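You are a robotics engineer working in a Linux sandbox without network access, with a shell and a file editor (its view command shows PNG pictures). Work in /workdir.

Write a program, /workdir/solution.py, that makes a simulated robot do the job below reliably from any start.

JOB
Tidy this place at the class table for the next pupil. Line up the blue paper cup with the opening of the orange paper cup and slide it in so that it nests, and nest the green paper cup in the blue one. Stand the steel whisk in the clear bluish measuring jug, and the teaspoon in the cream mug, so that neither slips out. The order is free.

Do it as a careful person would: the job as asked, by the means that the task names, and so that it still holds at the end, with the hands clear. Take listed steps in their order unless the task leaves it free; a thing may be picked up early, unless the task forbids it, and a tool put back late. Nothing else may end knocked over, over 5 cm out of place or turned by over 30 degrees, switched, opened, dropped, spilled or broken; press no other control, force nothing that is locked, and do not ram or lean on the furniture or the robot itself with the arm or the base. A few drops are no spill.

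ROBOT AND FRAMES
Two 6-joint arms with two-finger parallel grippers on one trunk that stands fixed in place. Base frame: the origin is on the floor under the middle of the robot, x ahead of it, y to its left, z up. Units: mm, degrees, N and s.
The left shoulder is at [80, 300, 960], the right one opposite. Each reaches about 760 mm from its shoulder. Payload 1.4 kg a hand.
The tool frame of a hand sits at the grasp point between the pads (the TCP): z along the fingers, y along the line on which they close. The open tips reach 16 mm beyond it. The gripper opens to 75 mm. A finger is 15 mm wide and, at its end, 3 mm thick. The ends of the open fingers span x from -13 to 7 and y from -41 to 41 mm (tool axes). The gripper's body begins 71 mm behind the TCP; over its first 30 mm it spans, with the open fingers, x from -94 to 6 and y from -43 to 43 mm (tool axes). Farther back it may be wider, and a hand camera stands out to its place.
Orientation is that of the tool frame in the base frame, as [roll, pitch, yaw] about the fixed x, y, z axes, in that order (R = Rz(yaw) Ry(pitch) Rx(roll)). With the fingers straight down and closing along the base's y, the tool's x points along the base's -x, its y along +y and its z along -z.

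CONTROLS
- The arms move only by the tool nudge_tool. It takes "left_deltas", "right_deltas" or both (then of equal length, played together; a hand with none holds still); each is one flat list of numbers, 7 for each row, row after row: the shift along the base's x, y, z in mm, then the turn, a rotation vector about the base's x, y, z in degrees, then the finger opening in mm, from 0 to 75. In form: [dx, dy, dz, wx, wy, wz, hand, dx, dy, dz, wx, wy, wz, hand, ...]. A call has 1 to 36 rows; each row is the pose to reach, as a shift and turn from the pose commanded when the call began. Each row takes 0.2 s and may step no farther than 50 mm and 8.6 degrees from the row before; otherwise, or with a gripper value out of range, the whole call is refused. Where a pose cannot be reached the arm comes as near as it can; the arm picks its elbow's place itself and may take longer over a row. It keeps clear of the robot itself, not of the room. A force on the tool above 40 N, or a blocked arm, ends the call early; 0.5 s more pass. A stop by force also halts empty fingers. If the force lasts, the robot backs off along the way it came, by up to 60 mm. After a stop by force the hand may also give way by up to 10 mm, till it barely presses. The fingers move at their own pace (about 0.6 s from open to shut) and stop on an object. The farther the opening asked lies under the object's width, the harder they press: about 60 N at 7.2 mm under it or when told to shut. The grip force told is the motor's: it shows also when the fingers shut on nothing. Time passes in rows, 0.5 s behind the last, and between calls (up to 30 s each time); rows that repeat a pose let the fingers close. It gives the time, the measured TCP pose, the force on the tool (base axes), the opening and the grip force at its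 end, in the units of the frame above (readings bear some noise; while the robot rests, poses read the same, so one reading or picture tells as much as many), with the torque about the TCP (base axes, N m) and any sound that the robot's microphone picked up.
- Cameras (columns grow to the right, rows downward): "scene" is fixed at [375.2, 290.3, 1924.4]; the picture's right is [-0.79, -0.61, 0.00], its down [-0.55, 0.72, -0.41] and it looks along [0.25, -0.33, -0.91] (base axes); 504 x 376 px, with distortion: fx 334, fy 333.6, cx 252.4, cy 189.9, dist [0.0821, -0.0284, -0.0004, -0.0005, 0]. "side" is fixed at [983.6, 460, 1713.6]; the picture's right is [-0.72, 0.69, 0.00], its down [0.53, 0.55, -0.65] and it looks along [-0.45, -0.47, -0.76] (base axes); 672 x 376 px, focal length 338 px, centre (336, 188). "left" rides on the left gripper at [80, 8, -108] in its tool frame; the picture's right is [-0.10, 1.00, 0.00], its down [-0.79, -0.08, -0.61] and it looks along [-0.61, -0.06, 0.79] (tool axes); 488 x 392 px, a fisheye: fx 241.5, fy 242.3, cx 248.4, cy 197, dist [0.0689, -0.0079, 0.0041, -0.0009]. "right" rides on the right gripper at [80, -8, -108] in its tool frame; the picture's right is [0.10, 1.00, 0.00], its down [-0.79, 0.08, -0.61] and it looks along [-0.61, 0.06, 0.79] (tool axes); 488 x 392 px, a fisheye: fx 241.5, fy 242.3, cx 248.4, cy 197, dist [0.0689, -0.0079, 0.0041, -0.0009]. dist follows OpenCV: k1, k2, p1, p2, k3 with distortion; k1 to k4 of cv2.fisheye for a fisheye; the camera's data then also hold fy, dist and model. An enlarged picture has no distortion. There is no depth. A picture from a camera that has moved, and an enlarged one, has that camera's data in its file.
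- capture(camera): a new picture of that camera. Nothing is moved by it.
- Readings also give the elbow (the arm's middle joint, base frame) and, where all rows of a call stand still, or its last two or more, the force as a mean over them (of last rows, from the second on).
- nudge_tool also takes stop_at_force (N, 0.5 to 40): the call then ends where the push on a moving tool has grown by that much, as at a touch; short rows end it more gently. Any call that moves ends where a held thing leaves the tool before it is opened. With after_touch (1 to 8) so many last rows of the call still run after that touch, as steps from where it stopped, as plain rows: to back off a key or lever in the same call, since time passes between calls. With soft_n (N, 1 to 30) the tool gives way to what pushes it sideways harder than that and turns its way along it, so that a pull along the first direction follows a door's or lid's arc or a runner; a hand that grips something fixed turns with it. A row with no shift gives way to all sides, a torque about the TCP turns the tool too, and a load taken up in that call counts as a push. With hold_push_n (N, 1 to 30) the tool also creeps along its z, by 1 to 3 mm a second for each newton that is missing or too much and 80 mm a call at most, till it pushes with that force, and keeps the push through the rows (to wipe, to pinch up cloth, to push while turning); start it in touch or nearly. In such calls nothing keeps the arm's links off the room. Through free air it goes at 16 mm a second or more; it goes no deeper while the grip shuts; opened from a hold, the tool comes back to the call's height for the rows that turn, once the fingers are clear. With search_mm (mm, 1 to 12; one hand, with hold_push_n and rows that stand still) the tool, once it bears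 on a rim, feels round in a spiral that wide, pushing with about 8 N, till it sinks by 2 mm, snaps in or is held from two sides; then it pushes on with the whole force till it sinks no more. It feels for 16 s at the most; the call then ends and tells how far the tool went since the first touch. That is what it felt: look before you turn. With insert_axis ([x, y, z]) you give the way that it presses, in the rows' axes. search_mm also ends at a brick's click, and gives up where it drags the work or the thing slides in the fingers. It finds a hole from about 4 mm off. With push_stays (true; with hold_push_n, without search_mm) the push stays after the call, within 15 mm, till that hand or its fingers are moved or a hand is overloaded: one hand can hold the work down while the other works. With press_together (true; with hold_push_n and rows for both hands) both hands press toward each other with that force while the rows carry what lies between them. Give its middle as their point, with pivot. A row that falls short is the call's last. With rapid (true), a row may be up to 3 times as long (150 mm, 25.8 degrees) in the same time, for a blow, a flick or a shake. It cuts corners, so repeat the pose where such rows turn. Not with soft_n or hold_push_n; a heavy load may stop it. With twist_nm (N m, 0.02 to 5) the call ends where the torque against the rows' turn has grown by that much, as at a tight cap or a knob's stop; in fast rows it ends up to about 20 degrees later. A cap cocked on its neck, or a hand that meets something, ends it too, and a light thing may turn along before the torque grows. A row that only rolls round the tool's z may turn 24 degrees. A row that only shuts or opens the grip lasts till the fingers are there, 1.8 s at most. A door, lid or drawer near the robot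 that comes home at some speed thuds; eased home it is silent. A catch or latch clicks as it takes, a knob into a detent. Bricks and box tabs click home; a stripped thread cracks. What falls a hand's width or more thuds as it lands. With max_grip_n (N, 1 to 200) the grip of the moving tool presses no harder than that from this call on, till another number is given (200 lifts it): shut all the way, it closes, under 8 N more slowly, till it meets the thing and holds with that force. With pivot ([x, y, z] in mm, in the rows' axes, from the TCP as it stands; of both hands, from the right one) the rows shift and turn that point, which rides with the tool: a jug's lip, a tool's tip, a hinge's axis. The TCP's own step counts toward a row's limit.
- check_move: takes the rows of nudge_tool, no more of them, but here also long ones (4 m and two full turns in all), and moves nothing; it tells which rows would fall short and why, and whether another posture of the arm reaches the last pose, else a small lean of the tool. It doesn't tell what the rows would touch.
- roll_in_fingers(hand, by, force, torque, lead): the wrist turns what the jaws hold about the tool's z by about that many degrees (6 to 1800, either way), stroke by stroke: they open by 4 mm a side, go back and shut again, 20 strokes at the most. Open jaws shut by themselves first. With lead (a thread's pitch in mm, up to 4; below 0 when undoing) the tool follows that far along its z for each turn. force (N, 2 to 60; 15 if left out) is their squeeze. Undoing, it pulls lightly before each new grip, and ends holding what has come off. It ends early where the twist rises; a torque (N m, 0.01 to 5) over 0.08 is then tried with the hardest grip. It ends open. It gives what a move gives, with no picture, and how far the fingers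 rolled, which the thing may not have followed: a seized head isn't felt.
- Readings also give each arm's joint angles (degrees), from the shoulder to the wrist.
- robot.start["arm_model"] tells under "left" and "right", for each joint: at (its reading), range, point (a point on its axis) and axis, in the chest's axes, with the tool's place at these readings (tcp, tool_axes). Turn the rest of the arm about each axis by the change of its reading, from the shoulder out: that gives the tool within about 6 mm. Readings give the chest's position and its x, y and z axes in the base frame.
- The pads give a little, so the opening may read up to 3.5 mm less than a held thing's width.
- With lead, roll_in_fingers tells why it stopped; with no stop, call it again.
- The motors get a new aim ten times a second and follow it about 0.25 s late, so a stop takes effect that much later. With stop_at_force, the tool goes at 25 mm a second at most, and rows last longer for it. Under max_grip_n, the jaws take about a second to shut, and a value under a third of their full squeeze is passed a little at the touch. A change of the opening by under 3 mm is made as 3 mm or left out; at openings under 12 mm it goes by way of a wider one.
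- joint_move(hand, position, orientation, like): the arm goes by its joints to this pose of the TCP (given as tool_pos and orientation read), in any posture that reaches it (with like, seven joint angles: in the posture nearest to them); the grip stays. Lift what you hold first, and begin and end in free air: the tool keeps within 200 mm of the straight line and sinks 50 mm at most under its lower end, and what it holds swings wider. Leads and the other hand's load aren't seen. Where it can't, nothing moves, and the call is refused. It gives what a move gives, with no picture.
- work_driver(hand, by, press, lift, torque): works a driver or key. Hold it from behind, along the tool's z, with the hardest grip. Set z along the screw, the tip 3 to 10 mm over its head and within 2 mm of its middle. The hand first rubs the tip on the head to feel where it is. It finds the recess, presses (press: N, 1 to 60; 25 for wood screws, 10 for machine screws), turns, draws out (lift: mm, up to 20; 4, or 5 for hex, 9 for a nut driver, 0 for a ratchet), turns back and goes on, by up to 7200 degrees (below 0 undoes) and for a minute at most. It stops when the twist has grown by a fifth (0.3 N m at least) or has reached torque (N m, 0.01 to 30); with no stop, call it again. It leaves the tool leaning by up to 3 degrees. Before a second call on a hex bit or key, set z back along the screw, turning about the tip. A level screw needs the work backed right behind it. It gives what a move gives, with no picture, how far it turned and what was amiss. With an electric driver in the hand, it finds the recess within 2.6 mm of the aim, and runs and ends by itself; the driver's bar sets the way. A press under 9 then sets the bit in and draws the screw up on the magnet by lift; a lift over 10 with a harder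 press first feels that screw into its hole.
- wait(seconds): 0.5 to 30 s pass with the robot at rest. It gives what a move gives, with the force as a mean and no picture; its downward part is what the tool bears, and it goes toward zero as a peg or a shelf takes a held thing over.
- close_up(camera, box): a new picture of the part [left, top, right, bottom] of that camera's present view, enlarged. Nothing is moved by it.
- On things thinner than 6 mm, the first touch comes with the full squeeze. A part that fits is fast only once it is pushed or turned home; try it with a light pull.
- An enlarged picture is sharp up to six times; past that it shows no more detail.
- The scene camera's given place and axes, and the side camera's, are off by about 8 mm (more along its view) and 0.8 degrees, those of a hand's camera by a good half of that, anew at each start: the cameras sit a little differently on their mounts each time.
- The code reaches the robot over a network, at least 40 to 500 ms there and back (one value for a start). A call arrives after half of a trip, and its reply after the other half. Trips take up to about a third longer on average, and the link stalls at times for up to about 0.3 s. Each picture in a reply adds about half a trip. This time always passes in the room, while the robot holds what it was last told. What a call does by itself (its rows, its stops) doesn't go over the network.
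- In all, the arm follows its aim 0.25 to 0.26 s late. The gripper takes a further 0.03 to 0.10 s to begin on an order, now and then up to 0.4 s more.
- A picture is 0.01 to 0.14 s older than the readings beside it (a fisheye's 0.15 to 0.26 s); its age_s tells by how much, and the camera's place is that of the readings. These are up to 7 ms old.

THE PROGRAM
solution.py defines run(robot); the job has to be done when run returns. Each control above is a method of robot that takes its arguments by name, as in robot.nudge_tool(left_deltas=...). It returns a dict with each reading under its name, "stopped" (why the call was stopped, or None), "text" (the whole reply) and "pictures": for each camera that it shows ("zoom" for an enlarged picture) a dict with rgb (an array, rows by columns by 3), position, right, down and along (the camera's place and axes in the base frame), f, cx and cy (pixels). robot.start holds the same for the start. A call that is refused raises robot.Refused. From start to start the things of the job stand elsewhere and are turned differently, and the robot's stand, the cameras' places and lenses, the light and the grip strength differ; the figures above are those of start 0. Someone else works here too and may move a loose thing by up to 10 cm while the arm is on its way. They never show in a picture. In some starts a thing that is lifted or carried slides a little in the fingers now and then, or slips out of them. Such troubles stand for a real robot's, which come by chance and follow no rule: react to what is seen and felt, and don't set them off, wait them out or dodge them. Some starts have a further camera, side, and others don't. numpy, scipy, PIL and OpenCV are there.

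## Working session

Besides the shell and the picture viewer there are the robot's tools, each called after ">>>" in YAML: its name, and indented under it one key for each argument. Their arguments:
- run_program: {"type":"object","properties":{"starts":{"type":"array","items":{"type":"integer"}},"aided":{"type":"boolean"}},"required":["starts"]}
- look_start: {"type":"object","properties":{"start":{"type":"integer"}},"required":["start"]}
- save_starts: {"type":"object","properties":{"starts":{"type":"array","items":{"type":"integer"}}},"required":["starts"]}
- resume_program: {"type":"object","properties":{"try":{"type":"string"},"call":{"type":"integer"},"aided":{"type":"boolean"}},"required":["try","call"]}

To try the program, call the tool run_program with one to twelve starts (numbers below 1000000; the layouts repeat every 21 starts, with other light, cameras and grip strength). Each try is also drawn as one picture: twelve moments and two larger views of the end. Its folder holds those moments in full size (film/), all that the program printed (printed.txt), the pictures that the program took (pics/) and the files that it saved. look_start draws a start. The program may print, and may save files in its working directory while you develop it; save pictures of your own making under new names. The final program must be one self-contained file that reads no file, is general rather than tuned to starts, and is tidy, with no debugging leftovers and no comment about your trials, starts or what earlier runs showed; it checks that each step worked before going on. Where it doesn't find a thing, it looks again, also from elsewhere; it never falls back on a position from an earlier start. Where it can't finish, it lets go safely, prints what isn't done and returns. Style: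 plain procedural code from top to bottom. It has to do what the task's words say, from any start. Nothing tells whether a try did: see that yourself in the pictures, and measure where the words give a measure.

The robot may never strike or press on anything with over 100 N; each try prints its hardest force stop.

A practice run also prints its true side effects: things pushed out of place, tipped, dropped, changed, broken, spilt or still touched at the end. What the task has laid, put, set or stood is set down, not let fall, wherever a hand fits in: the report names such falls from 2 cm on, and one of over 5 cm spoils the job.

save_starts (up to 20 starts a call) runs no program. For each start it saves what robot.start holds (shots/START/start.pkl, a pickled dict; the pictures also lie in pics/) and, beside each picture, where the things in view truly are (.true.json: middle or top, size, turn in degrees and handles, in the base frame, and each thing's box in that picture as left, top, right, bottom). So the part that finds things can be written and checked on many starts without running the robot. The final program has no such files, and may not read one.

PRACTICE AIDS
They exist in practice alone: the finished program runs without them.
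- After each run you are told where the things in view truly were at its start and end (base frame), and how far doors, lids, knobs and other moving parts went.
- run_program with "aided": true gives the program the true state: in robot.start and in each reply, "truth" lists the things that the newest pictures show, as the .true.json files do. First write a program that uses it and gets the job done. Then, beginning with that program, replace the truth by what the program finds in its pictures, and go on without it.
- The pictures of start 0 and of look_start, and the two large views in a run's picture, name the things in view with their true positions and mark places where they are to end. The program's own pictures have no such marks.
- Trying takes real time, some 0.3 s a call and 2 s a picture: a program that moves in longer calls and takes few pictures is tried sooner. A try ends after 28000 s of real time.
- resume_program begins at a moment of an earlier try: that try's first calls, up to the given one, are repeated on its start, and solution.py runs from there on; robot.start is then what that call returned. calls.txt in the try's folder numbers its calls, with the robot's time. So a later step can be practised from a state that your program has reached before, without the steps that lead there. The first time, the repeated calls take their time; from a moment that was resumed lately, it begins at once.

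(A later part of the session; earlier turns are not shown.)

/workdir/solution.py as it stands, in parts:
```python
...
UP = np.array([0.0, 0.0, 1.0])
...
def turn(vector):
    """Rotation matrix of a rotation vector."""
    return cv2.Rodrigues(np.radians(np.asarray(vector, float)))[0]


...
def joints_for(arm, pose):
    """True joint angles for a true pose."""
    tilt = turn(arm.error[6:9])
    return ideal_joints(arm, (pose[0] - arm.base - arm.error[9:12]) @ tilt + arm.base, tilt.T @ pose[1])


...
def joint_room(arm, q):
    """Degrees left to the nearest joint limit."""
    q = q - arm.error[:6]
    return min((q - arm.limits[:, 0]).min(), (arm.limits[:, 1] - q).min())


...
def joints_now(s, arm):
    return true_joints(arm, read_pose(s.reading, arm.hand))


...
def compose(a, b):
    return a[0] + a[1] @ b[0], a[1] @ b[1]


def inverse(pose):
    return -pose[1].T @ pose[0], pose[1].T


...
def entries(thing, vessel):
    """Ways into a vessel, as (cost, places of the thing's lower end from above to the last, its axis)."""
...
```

```bash
cd /workdir && cat src/50_plan.py src/60_tasks.py src/devwrap.py src/exp5.py mk.sh
```

```text
# ---------------------------------------------------------------- planning

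# The hand behind the fingers as balls (x, y, z, radius) in tool axes: body, barrel, camera stalk.
HAND_BALLS = np.array(
    [[x, y, -86, 20] for x in (-78, -44, -10) for y in (-30, 0, 30)]
    + [[-44, 0, z, 38] for z in (-120, -145, -170, -195)] + [[-90, 0, -166, 40]]
    + [[x, 0, -124, 13] for x in range(0, 80, 15)] + [[85, 0, -122, 28]], float)
# One finger as balls (x, distance beyond the pad, z, radius).
FINGER_BALLS = np.array(
    [[x, r, z, r] for z, back, r in ((14, -12, 2), (8, -14, 2.5), (0, -19, 3.5), (-9, -26, 4.5), (-20, -36, 6),
                                     (-34, -54, 8), (-55, -90, 12))
     for x in np.linspace(7 - r, back + r, 5)])
GRIP_HEIGHT = {"whisk": 215.0, "teaspoon": 116.0}
OPENING = {"cup": 40.0, "whisk": 52.0, "teaspoon": 30.0}


def compose(a, b):
    return a[0] + a[1] @ b[0], a[1] @ b[1]


def inverse(pose):
    return -pose[1].T @ pose[0], pose[1].T


def pose_of(thing):
    return thing.position, thing.axes


def raised(pose, shift):
    return pose[0] + shift, pose[1]


def turn_onto(a, b):
    """The shortest turn that takes direction a to direction b."""
    return turn(unit(cross(a, b)) * angle_between(a, b))


def obstacles(s, *left_out):
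    """The known things, and posts that stand for their handles."""
    found = [thing for thing in s.things.values() if not any(thing is other for other in left_out)]
    for thing in [thing for thing in found if thing.kind in HANDLE]:
        reach = (HANDLE[thing.kind] + thing.profile[-1, 1]) / 2
        post = np.array([[0, HANDLE[thing.kind] - reach], [thing.length - 6, HANDLE[thing.kind] - reach]])
        found.append(SimpleNamespace(kind="post", profile=post, length=post[-1, 0], axes=np.eye(3),
                                     position=thing.position + reach * heading(thing.handle)))
    return found


def gaps(thing, balls):
    """How far the balls are from the thing; vessels are hollow."""
    local = (balls[:, :3] - thing.position) @ thing.axes
    height = local[:, 2]
    aside = np.hypot(local[:, 0], local[:, 1]) - radius_at(thing, height)
    if thing.kind in RIMS:
        aside = np.abs(aside + 2) - 2
    beyond = np.maximum(-height, height - thing.length)
    return np.hypot(np.maximum(aside, 0), np.maximum(beyond, 0)) - balls[:, 3]


def thing_balls(thing):
    if thing.kind in RIMS:
        heights = np.repeat(np.linspace(0, thing.length, 5), 10)
        return np.c_[ring(radius_at(thing, heights), heights, np.arange(50) * np.pi / 5), np.zeros(50)]
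    heights = np.linspace(radius_at(thing, 20), thing.length - 3, 24)
    return np.c_[np.zeros((24, 2)), heights, radius_at(thing, heights)]


def placed(balls, pose):
    return np.c_[balls[:, :3] @ pose[1].T + pose[0], balls[:, 3]]


def robot_balls(arm, q, opening):
    """The arm from the elbow on, and apart from it the fingers."""
    (_, elbow, wrist, _, position), axes = chain(arm, q)
    links = np.c_[np.linspace(elbow, wrist, 6), np.full(6, 50)]
    finger = FINGER_BALLS + [0, opening / 2, 0, 0]
    return (np.vstack([links, placed(HAND_BALLS, (position, axes))]),
            placed(np.vstack([finger, finger * [1, -1, 1, 1]]), (position, axes)))


def least_gap(things, balls, table=True):
    over = (balls[:, 2] - balls[:, 3]).min() - TABLE if table else np.inf
    return min([over] + [gaps(thing, balls).min() for thing in things])


def clearance(arm, q, things):
    """The least gap of the arm and its load from the table and the things."""
    balls = list(robot_balls(arm, q, arm.grip))
    if arm.held:
        balls.append(placed(thing_balls(arm.held.thing), compose(pose_at(arm, q), arm.held.pose)))
    return least_gap(things, np.vstack(balls))


def postures_for(arm, poses):
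    """The postures for these poses and a penalty for nearing joint limits, or None."""
    postures, room = [], np.inf
    for pose in poses:
        postures.append(joints_for(arm, pose))
        room = min(room, joint_room(arm, postures[-1]))
        if room < 3:
            return None, None
    return postures, max(12 - room, 0) / 5


def crowding(gap):
    return max(15 - gap, 0) / 5 if gap > 0 else np.inf


def rim_grasps(cup):
    """Pinches of the rim at the cup's side, as (cost, poses from the look to the grasp)."""
    for azimuth, pitch, side in product(range(-100, 101, 10), (12, 16, 20, 25, 30, 38, 46, 55), (-1, 1)):
        lean, slope = turn(heading(azimuth) * -6 * side), np.radians(pitch)
        axes = lean @ aim(azimuth, pitch)
        depth = max(21 * np.sin(2 * slope), 13)
        ahead = depth / np.tan(2 * slope)
        corner = along(cup, cup.length) + heading(azimuth + 90 * side) * 36 + lean @ (heading(azimuth) * ahead - UP * depth)
        grasp = corner - axes @ [7, 0, 16], axes
        yield abs(pitch - 38) / 12, [raised(grasp, UP * 55 - heading(azimuth) * 45), raised(grasp, UP * 25), grasp]


def handle_grasps(thing):
    """Grips across a lying utensil's handle, as (cost, poses from the look to the grasp)."""
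    toward_head, rolls = azimuth_of(-thing.axes[:, 2]), (0, 10, -10, 20, -20, 30, -30)
    for tilt, roll, flip in product(range(-40, 41, 8), rolls[:7 if thing.kind == "whisk" else 3], (0, 180)):
        axes = turn(heading(toward_head) * roll) @ aim(toward_head + 180, 90 + tilt, flip)
        target = along(thing, GRIP_HEIGHT[thing.kind])
        tips = np.array([[x, y * OPENING[thing.kind] / 2, 16] for x in (-12, 7) for y in (-1.1, 1.1)]) @ axes.T
        depth = (target[2] + tips[:, 2].min() - TABLE - (2 if thing.kind == "whisk" else 0)) / axes[2, 2]
        grasp = target - axes[:, 2] * depth + axes[:, 0] * 2, axes
        cost = abs(tilt) / 20 + abs(roll) / (20 if thing.kind == "whisk" else 5)
        yield cost, [raised(grasp, -axes[:, 2] * back) for back in (75, 30, 0)]


def grasps(s, arm, thing):
    """The grasps of a thing that this arm can make, as (cost, postures, grasp pose), best first."""
    others, found = obstacles(s, thing), []
    for cost, poses in rim_grasps(thing) if thing.kind == "cup" else handle_grasps(thing):
        postures, strain = postures_for(arm, poses)
        if postures:
            parts = [robot_balls(arm, q, OPENING[thing.kind]) for q in postures]
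            body, fingers = (np.vstack(balls) for balls in zip(*parts))
            cost += strain + crowding(min(least_gap(others + [thing], body), least_gap(others, fingers, table=False)))
            found.append((cost, postures, poses[-1]))
    return sorted([grasp for grasp in found if grasp[0] < np.inf], key=lambda grasp: grasp[0])


def entries(thing, vessel):
    """Ways into a vessel, as (cost, places of the thing's lower end from above to the last, its axis)."""
    floor, above = along(vessel, FLOOR[vessel.kind]), along(vessel, vessel.length + 18)
    if thing.kind == "cup":
        return [(0, np.linspace(above, floor, 4), UP)]
    aside, rest = (20, 26) if thing.kind == "whisk" else (16, 30)
    return [((rest - lean) / 10, np.linspace(above, floor + UP * 4 - heading(toward) * aside * lean / rest, 4),
             heading(toward) * np.sin(np.radians(lean)) + UP * np.cos(np.radians(lean)))
            for lean, toward in [(0, 0)] + list(product((rest / 3, rest * 2 / 3, rest), range(0, 360, 45)))]


def placing(s, arm, held, vessel, limit=np.inf):
    """The best way of this arm to bring a held thing into a vessel, as (cost, postures), or None."""
    thing, best = held.thing, None
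    everything, outside = obstacles(s, thing), obstacles(s, thing, *stack(s, vessel))
    for (cost, places, axis), spin in product(sorted(entries(thing, vessel), key=lambda e: e[0]), range(0, 360, 10)):
        if cost >= limit:
            break
        axes = turn_onto(UP, axis) @ turn(UP * spin)
        postures, strain = postures_for(arm, [compose((place, axes), inverse(held.pose)) for place in places])
        if postures and cost + strain < limit:
            body, fingers = (np.vstack(balls) for balls in zip(*[robot_balls(arm, q, 24) for q in postures]))
            load = np.vstack([placed(thing_balls(thing), (place, axes)) for place in places])
            gap = min(least_gap(everything, body), least_gap(outside, np.vstack([fingers, load]), table=False) + 5,
                      np.inf if thing.kind == "cup" else least_gap([vessel], fingers) + 5)
            cost += strain + crowding(gap) + abs(postures[-1][4] - 90) / 100
            if cost < limit:
                limit, best = cost, (cost, postures)
    return best


def stack(s, vessel):
    """The vessel and the cups that it is nested in."""
    return [thing for thing in s.things.values()
            if thing.kind == vessel.kind and np.linalg.norm((thing.position - vessel.position)[:2]) < 20]


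def holding(thing, tool):
    return SimpleNamespace(thing=thing, pose=compose(inverse(tool), pose_of(thing)))


def choose_grasp(s, thing, vessel):
    """The arm and grasp that serve best to bring a thing into a vessel: (cost, arm, postures), or None."""
    options = [(cost, arm, postures, pose) for arm in s.arms.values() for cost, postures, pose in grasps(s, arm, thing)]
    best, limit = None, 9.0
    for cost, arm, postures, pose in sorted(options, key=lambda option: option[0]):
        way = placing(s, arm, holding(thing, pose), vessel, limit - cost) if cost < limit else None
        if way:
            best, limit = (cost + way[0], arm, postures), cost + way[0] - 0.1
    return best


def passable(arm, a, b, things, margin):
    """Whether the way between two postures is clear; the margin may shrink toward a tight end."""
    ends = [(pose_at(arm, q)[0], clearance(arm, q, things) - 2) for q in (a, b)]
    for q in np.linspace(a, b, 2 + int(np.abs(b - a).max() / 1.5))[1:-1]:
        position = pose_at(arm, q)[0]
        if clearance(arm, q, things) < min([margin] + [gap + 0.2 * np.linalg.norm(position - end) for end, gap in ends]):
            return False
    return True


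def lifted(arm, q, things, margin):
    """Postures above and behind this one to which the way is clear."""
    position, axes = pose_at(arm, q)
    out = unit((position - arm.base) * [1, 1, 0])
    found = [q]
    for rise, back in product((40, 90, 150, 220, 300), (0, 60, 140)):
        tipped = (joints_for(arm, (position + UP * rise - out * back, turn(cross(out, UP) * tip) @ axes)) for tip in range(0, 80, 6))
        higher = next((other for other in tipped if joint_room(arm, other) > 5), None)
        if higher is not None and clearance(arm, higher, things) > margin and passable(arm, q, higher, things, margin):
            found.append(higher)
    return found


def route(arm, start, goal, things):
    """Postures that lead from start to goal past the things, or None."""
    for margin in (35, 18, 6):
        if passable(arm, start, goal, things, margin):
            return [goal]
        pairs = product(lifted(arm, start, things, margin), lifted(arm, goal, things, margin))
        for a, b in sorted(pairs, key=lambda pair: np.linalg.norm(np.diff([start, *pair, goal], axis=0), axis=1).sum()):
            if passable(arm, a, b, things, margin):
                return [a] * (a is not start) + [b] * (b is not goal) + [goal]
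    return None


# ---------------------------------------------------------------- looking

def survey(s):
    """Find all things from above, and tell the cups apart by the hand cameras' pictures."""
    above = [with_edges(scene_camera(s, tile)) for tile in s.tiles]
    beside = [with_edges(true_camera(view.arm, view.picture)) for view in s.views]
    s.things = {}
    cups = [thing for _, thing in candidates(s, above, "cup", 3)]
    votes = np.array([colour_votes(cup, beside)[:3] for cup in cups])
    order = max(permutations(range(3)), key=lambda o: votes[o, range(3)].sum())
    s.things.update({name: cups[i] for name, i in zip(CUPS, order)})
    for kind in ("jug", "mug", "whisk", "teaspoon"):
        s.things[kind] = next(thing for _, thing in candidates(s, above, kind)
                              if all(np.linalg.norm((along(thing, thing.length / 2) - along(other, other.length / 2))[:2]) > 50 for other in s.things.values()))
    for thing in s.things.values():
        fit_on_table(thing, above + beside)
        if thing.kind in HANDLE:
            thing.handle = find_handle(thing, above + beside)


def look(s, arm, middle):
    """The hand camera's picture and a close overhead one."""
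    own = true_camera(arm, hand_picture(s, arm))
    scene = scene_camera(s, s.scene)
    size = np.array([400, 300]) * scene["f"] / np.linalg.norm(middle - scene["position"])
    return [with_edges(own), with_edges(scene_camera(s, zoom(s, project(scene, middle), *size)))]


# ---------------------------------------------------------------- handling

GRIP_FORCE = {"cup": 15, "whisk": 45, "teaspoon": 35}


def travel(s, arm, goal):
    things = obstacles(s, *([arm.held.thing] if arm.held else []))
    path = route(arm, joints_now(s, arm), goal, things)
    print('  route', None if path is None else len(path)) #DBG
    return path is not None and not any(follow(s, arm, [q], 28 if arm.held else 40) for q in path)


def pick(s, arm, thing, postures):
    arm.grip = OPENING[thing.kind]
    travel(s, arm, postures[0])
    before = pose_of(thing)
    cameras = look(s, arm, along(thing, thing.length / 2))
    fit_on_table(thing, cameras)
    show(s, 'pre', thing, cameras, before) #DBG
    change = compose(pose_of(thing), inverse(before))
    postures = [joints_for(arm, compose(change, pose_at(arm, q))) for q in postures]
    for q in postures[1:]:
        stopped = reach(s, arm, q, 12, 3)
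        status(s, arm, q, stopped) #DBG
    width = set_grip(s, arm, 0, max_grip_n=GRIP_FORCE[thing.kind])
    arm.held = holding(thing, pose_now(s, arm))
    status(s, arm, q, 'closed') #DBG
    stopped = follow(s, arm, [postures[1]], 10)
    status(s, arm, postures[1], stopped) #DBG
    look_at_load(s, arm)


def look_at_load(s, arm):
    thing, tool = arm.held.thing, pose_now(s, arm)
    before = thing.position, thing.axes = compose(tool, arm.held.pose)
    cameras = look(s, arm, tool[0])
    x, y, z = tool[1].T
    still = np.zeros(3)
    fit(thing, cameras, tool[0] + z * 10, [np.r_[y * 6, still], np.r_[x * 2, still], np.r_[z * 2, still],
                                         np.r_[still, x * 3], np.r_[still, y * 1.5], np.r_[still, z * 3]])
    show(s, 'held', thing, cameras, before) #DBG
    arm.held = holding(thing, tool)
    return cameras


def put_in(s, arm, vessel):
    thing = arm.held.thing
    cost, postures = placing(s, arm, arm.held, vessel)
    travel(s, arm, postures[0])
    cameras = look_at_load(s, arm)
    before = pose_of(vessel)
    fit_on_table(vessel, cameras)
    show(s, 'vessel', vessel, cameras, before) #DBG
    cost, postures = placing(s, arm, arm.held, vessel)
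    travel(s, arm, postures[0])
    stopped = reach(s, arm, postures[0], 10, 4)
    status(s, arm, postures[0], stopped) #DBG
    stopped = follow(s, arm, postures[1:], 10)
    status(s, arm, postures[-1], stopped) #DBG
    relax(s, arm)
    look_at_load(s, arm) #DBG
    width = s.reading[arm.hand + "_grip_width"]
    set_grip(s, arm, width + 20)
    status(s, arm, postures[-1], 'open') #DBG
    arm.held = None
    if thing.kind == "cup":
        thing.position, thing.axes = along(vessel, FLOOR["cup"]), np.eye(3)
    position, axes = pose_now(s, arm)
    away = UP * 35 if thing.kind == "cup" else -axes[:, 2] * 55
    follow(s, arm, [joints_for(arm, (position + away * share, axes)) for share in (0.5, 1)], 10)
    show(s, 'left', thing, look(s, arm, position), pose_of(thing)) #DBG
    travel(s, arm, parked(arm))
    show(s, 'end', thing, look(s, arm, position), pose_of(thing)) #DBG


# ---- development wrapper
import pickle as _pk, time as _time, traceback as _tb
np.set_printoptions(suppress=True, linewidth=200, precision=1)
CALLS = []
def _wrap(robot):
    w = SimpleNamespace(start=robot.start, Refused=robot.Refused)
    CALLS.append(('start', {}, robot.start))
    def make(name):
        def f(**kw):
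            r = getattr(robot, name)(**kw); CALLS.append((name, kw, r)); return r
        return f
    for name in ('nudge_tool', 'capture', 'close_up', 'wait', 'check_move', 'joint_move'):
        setattr(w, name, make(name))
    return w
def keep(s, name='state.pkl'):
    r = s.robot; s.robot = None; _pk.dump(s, open(name, 'wb')); s.robot = r
    print('kept', name, 'after call', len(CALLS) - 1)
def restore(robot, name):
    s = _pk.load(open(name, 'rb')); s.robot = robot
    s.reading = robot.wait(seconds=0.5)
    for h, arm in s.arms.items():
        if not hasattr(arm, 'command'):
            C = _pk.load(open(name.rsplit('/', 1)[0] + '/calls.pkl', 'rb')); cmd = read_pose(C[0][2], h)
            for n, kw, r in C:
                d = kw.get(h + '_deltas')
                if d: cmd = (cmd[0] + d[-7:-4], turn(d[-4:-1]) @ cmd[1])
            arm.command = cmd
    return s
_run = run
def run(robot):
    try:
        _run(_wrap(robot))
    except Exception:
        _tb.print_exc()
    finally:
        _pk.dump(CALLS, open('calls.pkl', 'wb'))
SHOWN = [0]
def draw(cam, things, colour=(0, 255, 0)):
    im = np.ascontiguousarray(cam['rgb'][..., ::-1]).copy()
    for th in things:
        for u, v in project(cam, outline(th, cam['position'])[0]):
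            if 0 <= u < im.shape[1] - 1 and 0 <= v < im.shape[0] - 1: im[int(round(v)), int(round(u))] = colour
    return im
def true_of(thing):
    for name, kw, r in CALLS[::-1]:
        if r.get('truth'):
            c = [t for t in r['truth'] if t['name'].split()[-1] == thing.kind]
            mid = along(thing, thing.length / 2)
            if c:
                t = min(c, key=lambda t: np.linalg.norm(t['centre'] - mid))
                return f"true-est {np.array(t['centre']) - mid} z{t['centre'][2]:.0f} tilt {t['tilt']} vs {angle_between(thing.axes[:, 2], UP):.0f}"
            return ''
    return ''
def show(s, tag, thing, cameras, before):
    SHOWN[0] += 1
    ims = [draw(c, [thing]) for c in cameras]; h = max(i.shape[0] for i in ims)
    cv2.imwrite(f'look{SHOWN[0]:02d}_{tag}.jpg', np.hstack([np.pad(i, ((0, h - i.shape[0]), (0, 0), (0, 0))) for i in ims]), [1, 93])
    mid = thing.length / 2
    print(f' [{SHOWN[0]}] c{len(CALLS) - 1}', tag, thing.kind, 'moved', along(thing, mid) - before[0] - before[1][:, 2] * mid, f'{angle_between(thing.axes[:, 2], before[1][:, 2]):.1f}deg',
          *[likeness(thing, c) for c in cameras], true_of(thing))
def status(s, arm, q, stopped):
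    (p, r), (p1, r1) = pose_at(arm, q), pose_now(s, arm); h = arm.hand
    print(f'   c{len(CALLS) - 1} t{s.reading["time_s"]:.0f} err', p1 - p, f'{np.linalg.norm(turn_of(r @ r1.T)):.1f}', 'F', np.array(s.reading[h + '_ft_force']), 'w', s.reading[h + '_grip_width'], s.reading[h + '_gripper_force'], stopped or '')
def run(robot):
    s=restore(robot,'/workdir/runs/006_start0/state2.pkl')
    survey(s)
    for a,b in (('blue cup','orange cup'),('green cup','blue cup'),('teaspoon','mug'),('whisk','jug')):
        r=choose_grasp(s,s.things[a],s.things[b])
        print(a,r and (r[0],r[1].hand))
        if r:
            pick(s,r[1],s.things[a],r[2]); put_in(s,r[1],s.things[b]); keep(s,a[:4]+'.pkl')
#!/bin/bash
# mk.sh expfile : dev build
cd /workdir; cat src/[1-8]0_*.py $1 src/devwrap.py > solution.py
```

```bash
cd /workdir; cat dev.py tplan.py lc.py mont.py; ls runs; cat runs/009_start0/printed.txt | head -80
```

```text
import glob,pickle,time,sys,json
for f in sorted(glob.glob('/workdir/src/[1-9]0_*.py')): exec(compile(open(f).read(),f,'exec'))
np.set_printoptions(suppress=True,linewidth=200,precision=2)
sys.path.insert(0,'/workdir')
from mont import mont
def save(name,im): cv2.imwrite(name,np.ascontiguousarray(np.clip(im,0,255).astype(np.uint8)[...,::-1] if im.ndim==3 else np.clip(im,0,255).astype(np.uint8)))
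def fresh(start):
    return SimpleNamespace(reading=start,scene=with_axes(start['pictures']['scene']),first={h:with_axes(start['pictures'][h]) for h in HANDS},arms={h:describe_arm(start,h) for h in HANDS},scene_error=np.zeros(6),views=[],things={})
exec(open('dev.py').read())
def truth_things(truth):
    things={}; cups=list(CUPS)
    for t in truth:
        n=t['name']
        if n=='paper cup': things[cups.pop(0)]=make_thing('cup',[*t['centre'][:2],TABLE],np.eye(3))
        if n in('mug','measuring jug'):
            k=n.split()[-1]; c=np.array(t['centre'])-(19 if k=='mug' else 15)*heading(t['yaw']); things[k]=make_thing(k,[c[0],c[1],TABLE],np.eye(3)); things[k].handle=t['yaw']
        if n in PARTS: things[n]=lying(n,*t['centre'][:2],t['yaw']+180)
    return things
def layout(n):
    s=fresh(pickle.load(open(f'shots/{n}/start.pkl','rb')))
    tr=json.load(open(f'shots/{n}/pics/000_scene.true.json')); tr=tr['things'] if isinstance(tr,dict) else tr
    s.things=truth_things(tr); return s
if __name__=='__main__':
  for n in range(int(sys.argv[1]),int(sys.argv[2])):
    s=layout(n); out=[]; t0=time.time()
    if len(s.things)<7: print(n,list(s.things)); continue
    for a,b in (('blue cup','orange cup'),('green cup','blue cup'),('teaspoon','mug'),('whisk','jug')):
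        th,v=s.things[a],s.things[b]; r=choose_grasp(s,th,v)
        if r:
            arm=r[1]; p=pose_at(arm,r[2][-1]); w=placing(s,arm,holding(th,p),v); p2=pose_at(arm,w[1][-1]); th.position,th.axes=compose(p2,holding(th,p).pose)
            if th.kind=='cup': th.position=v.position+UP*7
            out.append(f"{a[:5]} {arm.hand[0]} {r[0]:.1f}({w[0]:.1f}) p{-np.degrees(np.arcsin(p[1][2,2])):.0f}>{-np.degrees(np.arcsin(p2[1][2,2])):.0f} L{angle_between(th.axes[:,2],UP):.0f}")
        else: out.append(a[:5]+' NONE '+str([len(grasps(s,arm,th)) for arm in s.arms.values()])+f' {azimuth_of(-th.axes[:,2]):.0f}')
    print(n,' | '.join(out),round(time.time()-t0))
import pickle,sys,numpy as np
np.set_printoptions(suppress=True,linewidth=200,precision=1)
C=pickle.load(open(f'runs/{sys.argv[1]}/calls.pkl','rb')); a,b=int(sys.argv[2]),int(sys.argv[3]); h=sys.argv[4] if len(sys.argv)>4 else 'left'; want=sys.argv[5] if len(sys.argv)>5 else 'cup'
last=None
for i,(n,kw,r) in enumerate(C):
    p=np.array(r[h+'_tool_pos']) if h+'_tool_pos' in r else None
    if a<=i<=b:
        if p is not None:
            d=kw.get(h+'_deltas'); 
            print(i,n[:5],f"t{r['time_s']:.1f}",len(d)//7 if d else '',np.array(d[-7:]) if d else '','got',p-last,'F',np.array(r[h+'_ft_force']),r[h+'_grip_width'],r[h+'_gripper_force'],r['stopped'] or '', [l for l in r['text'].split('\n') if 'sound' in l or 'heard' in l] or '')
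        elif n=='close_up' and r.get('truth'): print(i,[(t['centre'],t['tilt']) for t in r['truth'] if want in t['name']])
    if p is not None: last=p
import cv2,sys,numpy as np
def mont(files,out,cols,scale=1.0,labels=None):
    ims=[cv2.imread(f) if isinstance(f,str) else f for f in files]
    ims=[cv2.resize(i,None,fx=scale,fy=scale,interpolation=cv2.INTER_CUBIC if scale>1 else cv2.INTER_AREA) for i in ims]
    h=max(i.shape[0] for i in ims);w=max(i.shape[1] for i in ims)
    rows=(len(ims)+cols-1)//cols
    M=np.zeros((rows*h,cols*w,3),np.uint8)
    for k,i in enumerate(ims):
        i=i.copy()
        if labels: cv2.putText(i,str(labels[k]),(4,16),0,0.55,(0,255,255),2)
        M[k//cols*h:k//cols*h+i.shape[0],k%cols*w:k%cols*w+i.shape[1]]=i
    cv2.imwrite(out,M)
if __name__=='__main__':
    out=sys.argv[1];cols=int(sys.argv[2]);scale=float(sys.argv[3])
    mont(sys.argv[4:],out,cols,scale,[f.split('/')[-1][:-4] for f in sys.argv[4:]])
002_start1
003_start1
004_start9
005_start2
005_start7
006_start0
006_start10
006_start15
006_start19
006_start3
006_start5
006_start6
006_start8
007_start6
008_start0
009_start0
blue cup (np.float64(0.7104446589812589), 'left')
  route 1
 [1] c6 pre cup moved [-0.3 -0.4  0. ] 0.0deg [1.1 1.2 1.2 1.3 1.5 0.6 0.3 1.3] [1.1 1.5 1.5 1. ] true-est [-1.4 -0.5  0.5] z902 tilt 0 vs 0
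   c7 t122 err [ 1.   0.  -0.2] 0.2 F [4.7 1.4 0.8] w 39.9 0.0 
   c8 t123 err [ 0.7  0.2 -1.4] 0.3 F [0.  1.9 2.1] w 39.9 0.1 
   c9 t127 err [ 0.7 -0.5 -3. ] 0.2 F [-0.4  0.8  1.4] w 8.7 25.7 closed
   c10 t129 err [-2.1  0.2 -1.6] 0.2 F [ 0.5 -0.6 -1.8] w 7.5 18.4 
 [2] c13 held cup moved [ 2.  -4.5  0.5] 4.7deg [1.1 1.1 1.2 1.5 0.2 0.7] [0.2 1.5 1.4 1.1] true-est [-0.3 -0.7 -0.3] z928 tilt 5 vs 5
  route 2
 [3] c18 held cup moved [0.3 0.1 0.2] 1.7deg [1.2 1.2 1.4 1.5 0.1 1.1] [1.  0.3 0.1 0.4 1.  1.4 1.5 1.2 0.9] true-est [-2.3 -1.2  0.3] z1014 tilt 1 vs 2
 [4] c18 vessel cup moved [ 0.8 -0.8  0. ] 0.0deg [ 1.2 -0.   1.2] [1.5 0.7 0.6 1.2 1.3 1.1 1.3] true-est [-2.4  0.3  0.5] z902 tilt 0 vs 0
  route 1
   c21 t142 err [-1.   0.8  2.5] 0.1 F [-6.2  2.4 -2.4] w 7.2 17.0 
   c22 t145 err [-1.3  0.7  2.6] 0.2 F [-3.1  0.5 -0.9] w 7.2 16.3 
 [5] c26 held cup moved [ 6.8 -2.1 -0.2] 6.6deg [1.1 1.  0.6 0.3 0.3 1.2] [0.6 0.3 1.1 1.5] true-est [-2.9 -1.7  0.9] z938 tilt 6 vs 7
   c27 t150 err [-1.5  0.6  2.7] 0.2 F [ 2.4 -1.4  0.7] w 27.0 0.0 open
 [6] c31 left cup moved [0. 0. 0.] 0.0deg [0.9 0.7 0.4 0.7 0.  0.7 0.4] [0.8 0.  0.5 1.5 0.2 0.8 1. ] true-est [ 2.6 -3.7  2.5] z937 tilt 6 vs 0
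  route 1
 [7] c36 end cup moved [0. 0. 0.] 0.0deg [] [1.2 1.5 0.7 1.5 0.3 1.  1.4] true-est [ 2.6 -3.7  2.5] z937 tilt 6 vs 0
kept blue.pkl after call 36
green cup (np.float64(0.9565737215557554), 'left')
  route 1
 [8] c40 pre cup moved [ 0.  -0.7  0. ] 0.0deg [1.3 0.9 1.1 1.  1.5 1.  1. ] [0.6 0.1 0.2 1.4 1.5 0.4 0.3 0.3 0.1] true-est [-1.8  0.4  0.5] z902 tilt 0 vs 0
   c42 t172 err [-0.1  1.9 -1.8] 0.3 F [-15.8   0.5  -3.1] w 40.2 0.0 
   c45 t176 err [ 0.4 -0.  -0.4] 0.1 F [ 1.5  1.  -0.4] w 40.2 0.1 
   c46 t179 err [ 0.9 -0.8  5. ] 0.4 F [3.9 0.1 1.3] w 4.8 18.3 closed
   c47 t180 err [-1.3  0.7 -7.7] 0.7 F [-4.5  0.  -1.1] w 4.8 18.9 
 [9] c50 held cup moved [ 7.8 -2.7 -0.7] 1.4deg [1.3 1.  0.7 1.5 0.3 1.3] [0.5 0.7 0.4 1.  1.5 0.4 0.4 0.3 0.5] true-est [-2.4  0.6  1.3] z914 tilt 0 vs 1
  route 3
 [10] c56 held cup moved [ 1.4 -1.5 -1.4] 0.3deg [1.  1.2 0.9 1.4 0.1 1.4] [0.9 0.5 0.3 0.4 1.2 1.5 1.2 0.8 0.7] true-est [-2.4 -0.7  1.2] z1056 tilt 0 vs 0
 [11] c56 vessel cup moved [ 2.5 -1.7  0. ] 0.0deg [1.2 0.7] [1.2 0.8 1.5 0.2 0.4 1.2 1.1 1.1 1.1] true-est [ 0.1 -2.   2.5] z937 tilt 6 vs 0
Traceback (most recent call last):
  File "solution.py", line 1182, in run
    _run(_wrap(robot))
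    ~~~~^^^^^^^^^^^^^^
  File "solution.py", line 1148, in run
    pick(s,r[1],s.things[a],r[2]); put_in(s,r[1],s.things[b]); keep(s,a[:4]+'.pkl')
                                   ~~~~~~^^^^^^^^^^^^^^^^^^^^
  File "solution.py", line 1121, in put_in
    cost, postures = placing(s, arm, arm.held, vessel)
    ^^^^^^^^^^^^^^
TypeError: cannot unpack non-iterable NoneType object
```

View /workdir/start0/pics/000_side.png

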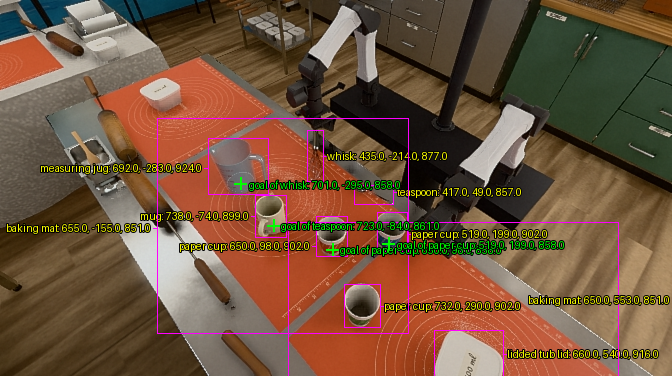

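```bash
cd /workdir && ls runs/009_start0 runs/009_start0/pics | head -80; python3 lc.py 009_start0 17 37; python3 - <<'E'
import pickle
C=pickle.load(open('runs/009_start0/calls.pkl','rb'))
for t in C[36][2]['truth']: print(t)
E
```

```text
runs/009_start0:
blue.pkl
calls.pkl
calls.txt
film
film.png
look01_pre.jpg
look02_held.jpg
look03_held.jpg
look04_vessel.jpg
look05_held.jpg
look06_left.jpg
look07_end.jpg
look08_pre.jpg
look09_held.jpg
look10_held.jpg
look11_vessel.jpg
pics
printed.txt
solution.py

runs/009_start0/pics:
072_left.json
072_left.png
073_zoom.json
073_zoom.png
081_left.json
081_left.png
082_zoom.json
082_zoom.png
087_left.json
087_left.png
088_zoom.json
088_zoom.png
096_left.json
096_left.png
097_zoom.json
097_zoom.png
102_left.json
102_left.png
103_zoom.json
103_zoom.png
107_left.json
107_left.png
109_zoom.json
109_zoom.png
112_left.json
112_left.png
113_zoom.json
113_zoom.png
124_left.json
124_left.png
125_zoom.json
125_zoom.png
131_left.json
131_left.png
132_zoom.json
132_zoom.png
18 [([647.0, 98.0, 1014.0], 1), ([650.0, 98.0, 902.0], 0), ([732.0, 290.0, 902.0], 0)]
19 nudge t139.9 3 [-4.1  5.5  6.3 -1.7  1.  -9.2  0. ] got [-1.8  4.2  4.5] F [-5.7  0.5 -3.2] 7.5 18.8  
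20 nudge t141.1 2 [-0.7 -2.1  7.9 -0.5 -1.   0.4  0. ] got [ 0.5 -1.4 -3.9] F [ 5.7 -1.8  1.2] 7.5 18.5  
21 nudge t142.4 3 [-0.2  1.  -5.9  0.4  1.  -0.   0. ] got [-0.8  1.   9. ] F [-6.2  2.4 -2.4] 7.2 17.0  
22 nudge t145.2 10 [  0.8  -1.5 -81.6  -0.2  -0.8  -0.1   0. ] got [  0.5  -1.2 -85.2] F [-3.1  0.5 -0.9] 7.2 16.3  
23 nudge t146.7 4 [-1.   0.8  0.   0.2  0.3 -0.1  0. ] got [-0.2 -0.5  0.1] F [ 0.7 -1.5  0.5] 7.2 15.3  
24 wait t148.0   got [-0.1  0.   0. ] F [0.7 0.3 0.2] 7.2 16.1  
26 [([655.0, 94.0, 938.0], 6), ([658.0, 91.0, 904.0], 5), ([732.0, 290.0, 902.0], 0)]
27 nudge t150.3 3 [ 0.   0.   0.   0.   0.   0.  27.2] got [0.1 0.4 0. ] F [ 2.4 -1.4  0.7] 27.0 0.0  
28 nudge t152.1 5 [-0.1  0.3 30.3  0.2  0.6 -0.1 27.2] got [-0.6  1.  35.3] F [-6.4  2.3 -3. ] 27.0 0.1  
29 wait t153.3   got [0. 0. 0.] F [-7.4  2.4 -2.6] 27.0 0.0  
31 [([655.0, 94.0, 937.0], 6), ([658.0, 91.0, 903.0], 5), ([732.0, 290.0, 902.0], 0)]
32 nudge t158.4 18 [-349.9  489.9  133.    -6.2   13.9   84.8   27.2] got [-346.2  491.5  130.4] F [2.8 2.9 4. ] 27.0 0.1  
33 nudge t160.0 4 [-88.8  -6.3   4.7  -2.    1.3  15.   27.2] got [-89.3  -4.5   1.8] F [0.1 2.4 1.4] 27.0 0.1  
34 wait t161.2   got [ 0.2  0.  -0.1] F [2.2 2.3 2.5] 27.0 0.0  
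36 [([655.0, 94.0, 937.0], 6), ([658.0, 91.0, 903.0], 5), ([732.0, 290.0, 902.0], 0)]
37 nudge t166.6 18 [ 490.1 -266.2 -150.9   11.3  -21.3 -101.4   40. ] got [ 486.  -267.4 -147.3] F [-5.8 -0.8 -1.8] 40.2 0.1  
{'name': 'paper cup', 'centre': [655.0, 94.0, 937.0], 'size': [82.0, 78.0, 100.0], 'yaw': -58.0, 'tilt': 6, 'foot_top_z': [881.0, 992.0]}
{'name': 'paper cup', 'centre': [658.0, 91.0, 903.0], 'size': [82.0, 78.0, 100.0], 'yaw': 14.0, 'tilt': 5, 'foot_top_z': [848.0, 958.0]}
{'name': 'paper cup', 'centre': [732.0, 290.0, 902.0], 'size': [82.0, 78.0, 100.0], 'yaw': -148.0, 'tilt': 0, 'foot_top_z': [851.0, 952.0]}
{'name': 'whisk', 'centre': [435.0, -214.0, 877.0], 'size': [289.0, 56.0, 53.0], 'yaw': 48.0, 'tilt': 0, 'foot_top_z': [850.0, 905.0], 'handles': [[383.0, -275.0, 864.0]]}
{'name': 'measuring jug', 'centre': [692.0, -283.0, 924.0], 'size': [173.0, 120.0, 145.0], 'yaw': 127.0, 'tilt': 0, 'foot_top_z': [851.0, 996.0], 'handles': [[644.0, -219.0, 931.0]]}
{'name': 'teaspoon', 'centre': [417.0, 49.0, 857.0], 'size': [140.0, 29.0, 14.0], 'yaw': -71.0, 'tilt': 8, 'foot_top_z': [848.0, 866.0], 'handles': [[411.0, 67.0, 857.0]]}
{'name': 'mug', 'centre': [738.0, -74.0, 899.0], 'size': [116.0, 78.0, 95.0], 'yaw': 31.0, 'tilt': 0, 'foot_top_z': [851.0, 946.0], 'handles': [[784.0, -47.0, 907.0]]}
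```

```bash
cd /workdir && python3 mont.py v/a.jpg 2 1.0 runs/009_start0/look03_held.jpg runs/009_start0/look05_held.jpg runs/009_start0/look06_left.jpg runs/009_start0/look07_end.jpg runs/009_start0/look08_pre.jpg runs/009_start0/look11_vessel.jpg; ls runs/009_start0/film; python3 -c "
import cv2;print(cv2.imread('/workdir/v/a.jpg').shape)"
```

```text
00_85s.png
01_91s.png
02_116s.png
03_123s.png
04_130s.png
05_138s.png
06_153s.png
07_161s.png
08_171s.png
09_181s.png
10_191s.png
11_192s.png
(1176, 1984, 3)
```

View /workdir/v/a.jpg

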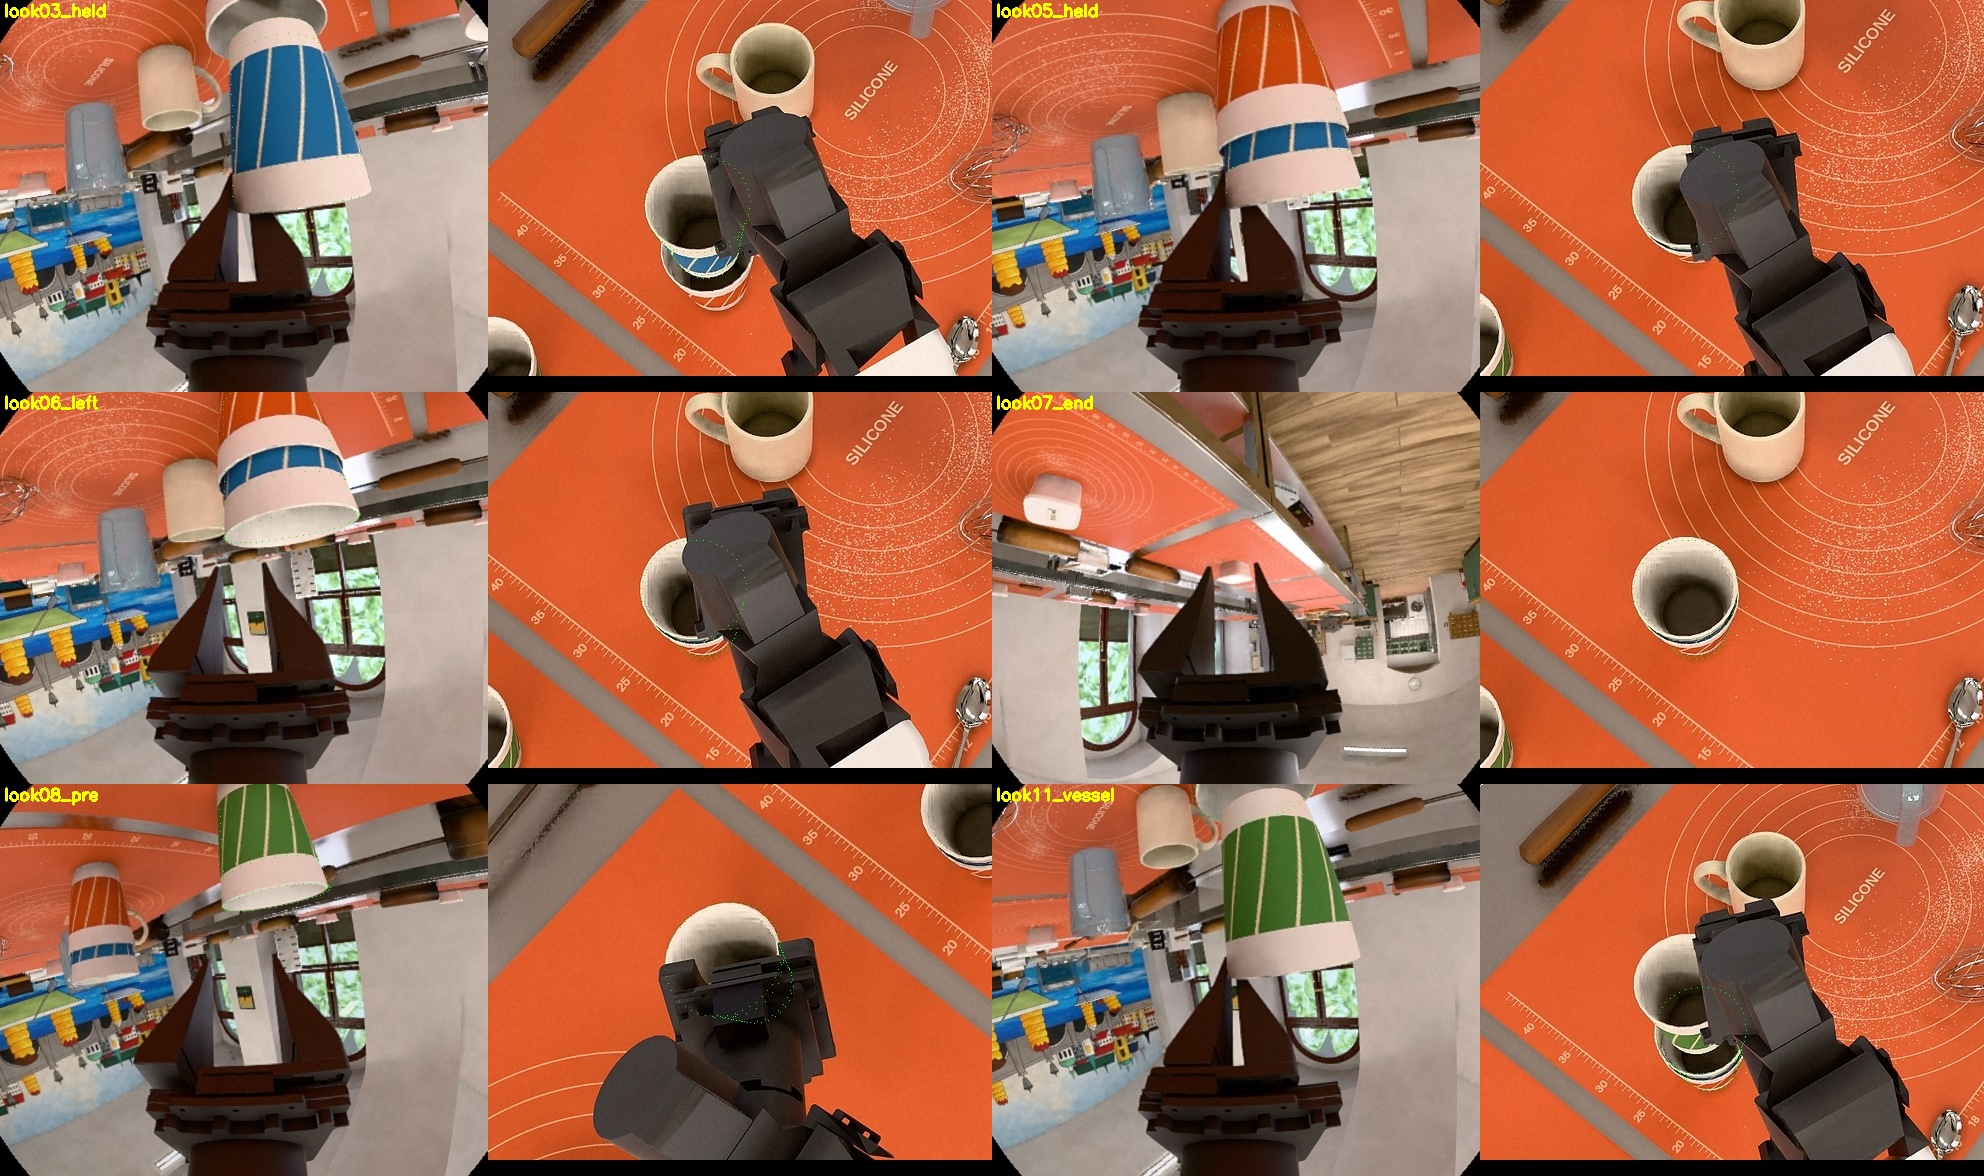

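```bash
cd /workdir && cat > replay.py <<'E'
"""replay.py RUN [file]: run the try's own solution.py (or another file) against its recorded replies; post-mortem in `ns`."""
import pickle,sys,os,types
class End(Exception): pass
def replay(run,file=None,patch=None):
    C=pickle.load(open(f'/workdir/runs/{run}/calls.pkl','rb')); i=[0]
    def make(name):
        def f(**kw):
            i[0]+=1
            if i[0]>=len(C) or C[i[0]][0]!=name: raise End(f'call {i[0]} {name} vs {C[i[0]][0] if i[0]<len(C) else None}')
            return C[i[0]][2]
        return f
    robot=types.SimpleNamespace(start=C[0][2],Refused=RuntimeError,**{n:make(n) for n in ('nudge_tool','capture','close_up','wait','check_move','joint_move')})
    ns={}; file=file or f'/workdir/runs/{run}/solution.py'
    exec(compile(open(file).read(),file,'exec'),ns)
    if patch: patch(ns)
    os.makedirs('/workdir/v/replay',exist_ok=True); os.chdir('/workdir/v/replay')
    frames=[]
    try: ns['_run'](ns['_wrap'](robot))
    except Exception as e:
        print('ended:',repr(e)); tb=e.__traceback__
        while tb: frames.append((tb.tb_frame.f_code.co_name,tb.tb_frame.f_locals)); tb=tb.tb_next
    os.chdir('/workdir')
    return ns,dict(frames)
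if __name__=='__main__': replay(*sys.argv[1:])
E
cat > t.py <<'E'
from replay import *
ns,F=replay('009_start0')
globals().update(ns)
L=F['put_in']; s,arm,vessel=L['s'],L['arm'],L['vessel']
print(vessel.position, arm.held.pose, joints_now(s,arm), arm.limits, arm.error[:6])
for cost,places,axis in entries(arm.held.thing,vessel):
  for spin in range(0,360,5):
    axes=turn(UP*spin)
    q=[joints_for(arm,compose((p,axes),inverse(arm.held.pose))) for p in places]
    r=[joint_room(arm,x) for x in q]
    if min(r)>-12: print(spin,np.array(r),q[0]-arm.error[:6])
E
export OMP_NUM_THREADS=1; python3 t.py | tail -40
```

```text
 [10] c56 held cup moved [ 1.4 -1.5 -1.4] 0.3deg [1.  1.2 0.9 1.4 0.1 1.4] [0.9 0.5 0.3 0.4 1.2 1.5 1.2 0.8 0.7] true-est [-2.4 -0.7  1.2] z1056 tilt 0 vs 0
 [11] c56 vessel cup moved [ 2.5 -1.7  0. ] 0.0deg [1.2 0.7] [1.2 0.8 1.5 0.2 0.4 1.2 1.1 1.1 1.1] true-est [ 0.1 -2.   2.5] z937 tilt 6 vs 0
ended: TypeError('cannot unpack non-iterable NoneType object')
[654.9  96.  884. ] (array([88.4, 27.2, 61.6]), array([[-0.4,  0.3, -0.9],
       [ 0.5,  0.8,  0.1],
       [ 0.8, -0.4, -0.5]])) [ 20.7  48.8  24.5  48.9  80.8 -11.8] [[-148.   173. ]
 [ -88.   118. ]
 [  21.8  175. ]
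 [ -88.    88. ]
 [   2.   178. ]
 [-118.   118. ]] [-0.4 -0.5  0.3 -1.1 -2.4 -1.2]
0 [ 0.7 22.2 33.3 41.4] [21.9 50.5 22.5 50.4 86.1 -8.5]
5 [-8.3 20.2 31.7 40.1] [23.2 55.1 13.5 54.7 91.5 -5.3]
10 [-8.3 16.6 29.2 37.9] [24.5 55.3 13.5 54.6 96.9 -2. ]
15 [-8.3 10.8 25.5 34.8] [ 25.7  55.6  13.5  54.7 102.1   1.2]
20 [-8.3 -1.9 20.1 30.6] [ 26.8  56.   13.5  55.1 107.3   4.6]
25 [-8.3 -8.3 11.9 25. ] [ 27.8  56.4  13.5  55.8 112.3   8. ]
30 [-8.3 -8.3 -8.3 16.9] [ 28.7  56.8  13.5  56.8 117.2  11.6]
35 [-8.3 -8.3 -8.3  2.1] [ 29.5  57.3  13.5  58.1 121.9  15.4]
40 [-8.3 -8.3 -8.3 -8.3] [ 30.2  57.7  13.5  59.9 126.4  19.5]
45 [-8.3 -8.3 -8.3 -8.3] [ 30.8  58.2  13.5  62.1 130.7  24. ]
50 [-8.3 -8.3 -8.3 -8.3] [ 31.2  58.7  13.5  64.9 134.6  28.9]
55 [-8.3 -8.3 -8.3 -8.3] [ 31.6  59.2  13.5  68.2 138.3  34.3]
60 [-8.3 -8.3 -8.3 -8.3] [ 31.8  59.7  13.5  72.2 141.6  40.3]
65 [-8.3 -8.3 -8.3 -8.3] [ 31.9  60.2  13.5  76.9 144.5  47. ]
70 [-8.3 -8.3 -8.3 -8.3] [ 32.   60.8  13.5  82.4 146.9  54.4]
75 [-8.3 -8.3 -8.3 -8.3] [ 31.9  61.4  13.5  88.4 148.8  62.5]
80 [-8.3 -8.3 -8.3 -8.3] [ 31.7  62.1  13.5  95.  150.1  71.1]
300 [-8.3 -8.3 -8.3 -8.3] [  8.6  58.2  13.5  94.9  34.4 -76.8]
305 [-8.3 -8.3 -8.3 -8.3] [  9.3  57.4  13.5  87.6  36.3 -67.1]
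310 [-8.3 -8.3 -8.3 -8.3] [ 10.   56.8  13.5  81.   38.9 -58.3]
315 [-8.3 -8.3 -8.3 -8.3] [ 10.9  56.2  13.5  75.4  42.2 -50.4]
320 [-8.3 -8.3 -8.3 12.4] [ 11.8  55.8  13.5  70.7  46.  -43.5]
325 [-8.3 -8.3  8.6 23.5] [ 12.9  55.5  13.5  66.9  50.3 -37.5]
330 [-8.3 -8.3 19.2 30.3] [ 14.   55.2  13.5  63.7  54.8 -32.1]
335 [-8.3 10.2 25.4 35. ] [ 15.2  55.   13.5  61.2  59.7 -27.4]
340 [-8.3 16.7 29.4 38.3] [ 16.5  54.8  13.5  59.3  64.8 -23. ]
345 [-8.3 20.4 32.  40.4] [ 17.9  54.7  13.5  57.7  70.  -19.1]
350 [ 0.9 22.3 33.4 41.6] [ 19.2  50.2  22.7  51.8  75.3 -15.4]
355 [ 2.7 22.9 33.8 41.9] [ 20.6  49.4  24.4  50.   80.7 -11.9]
```

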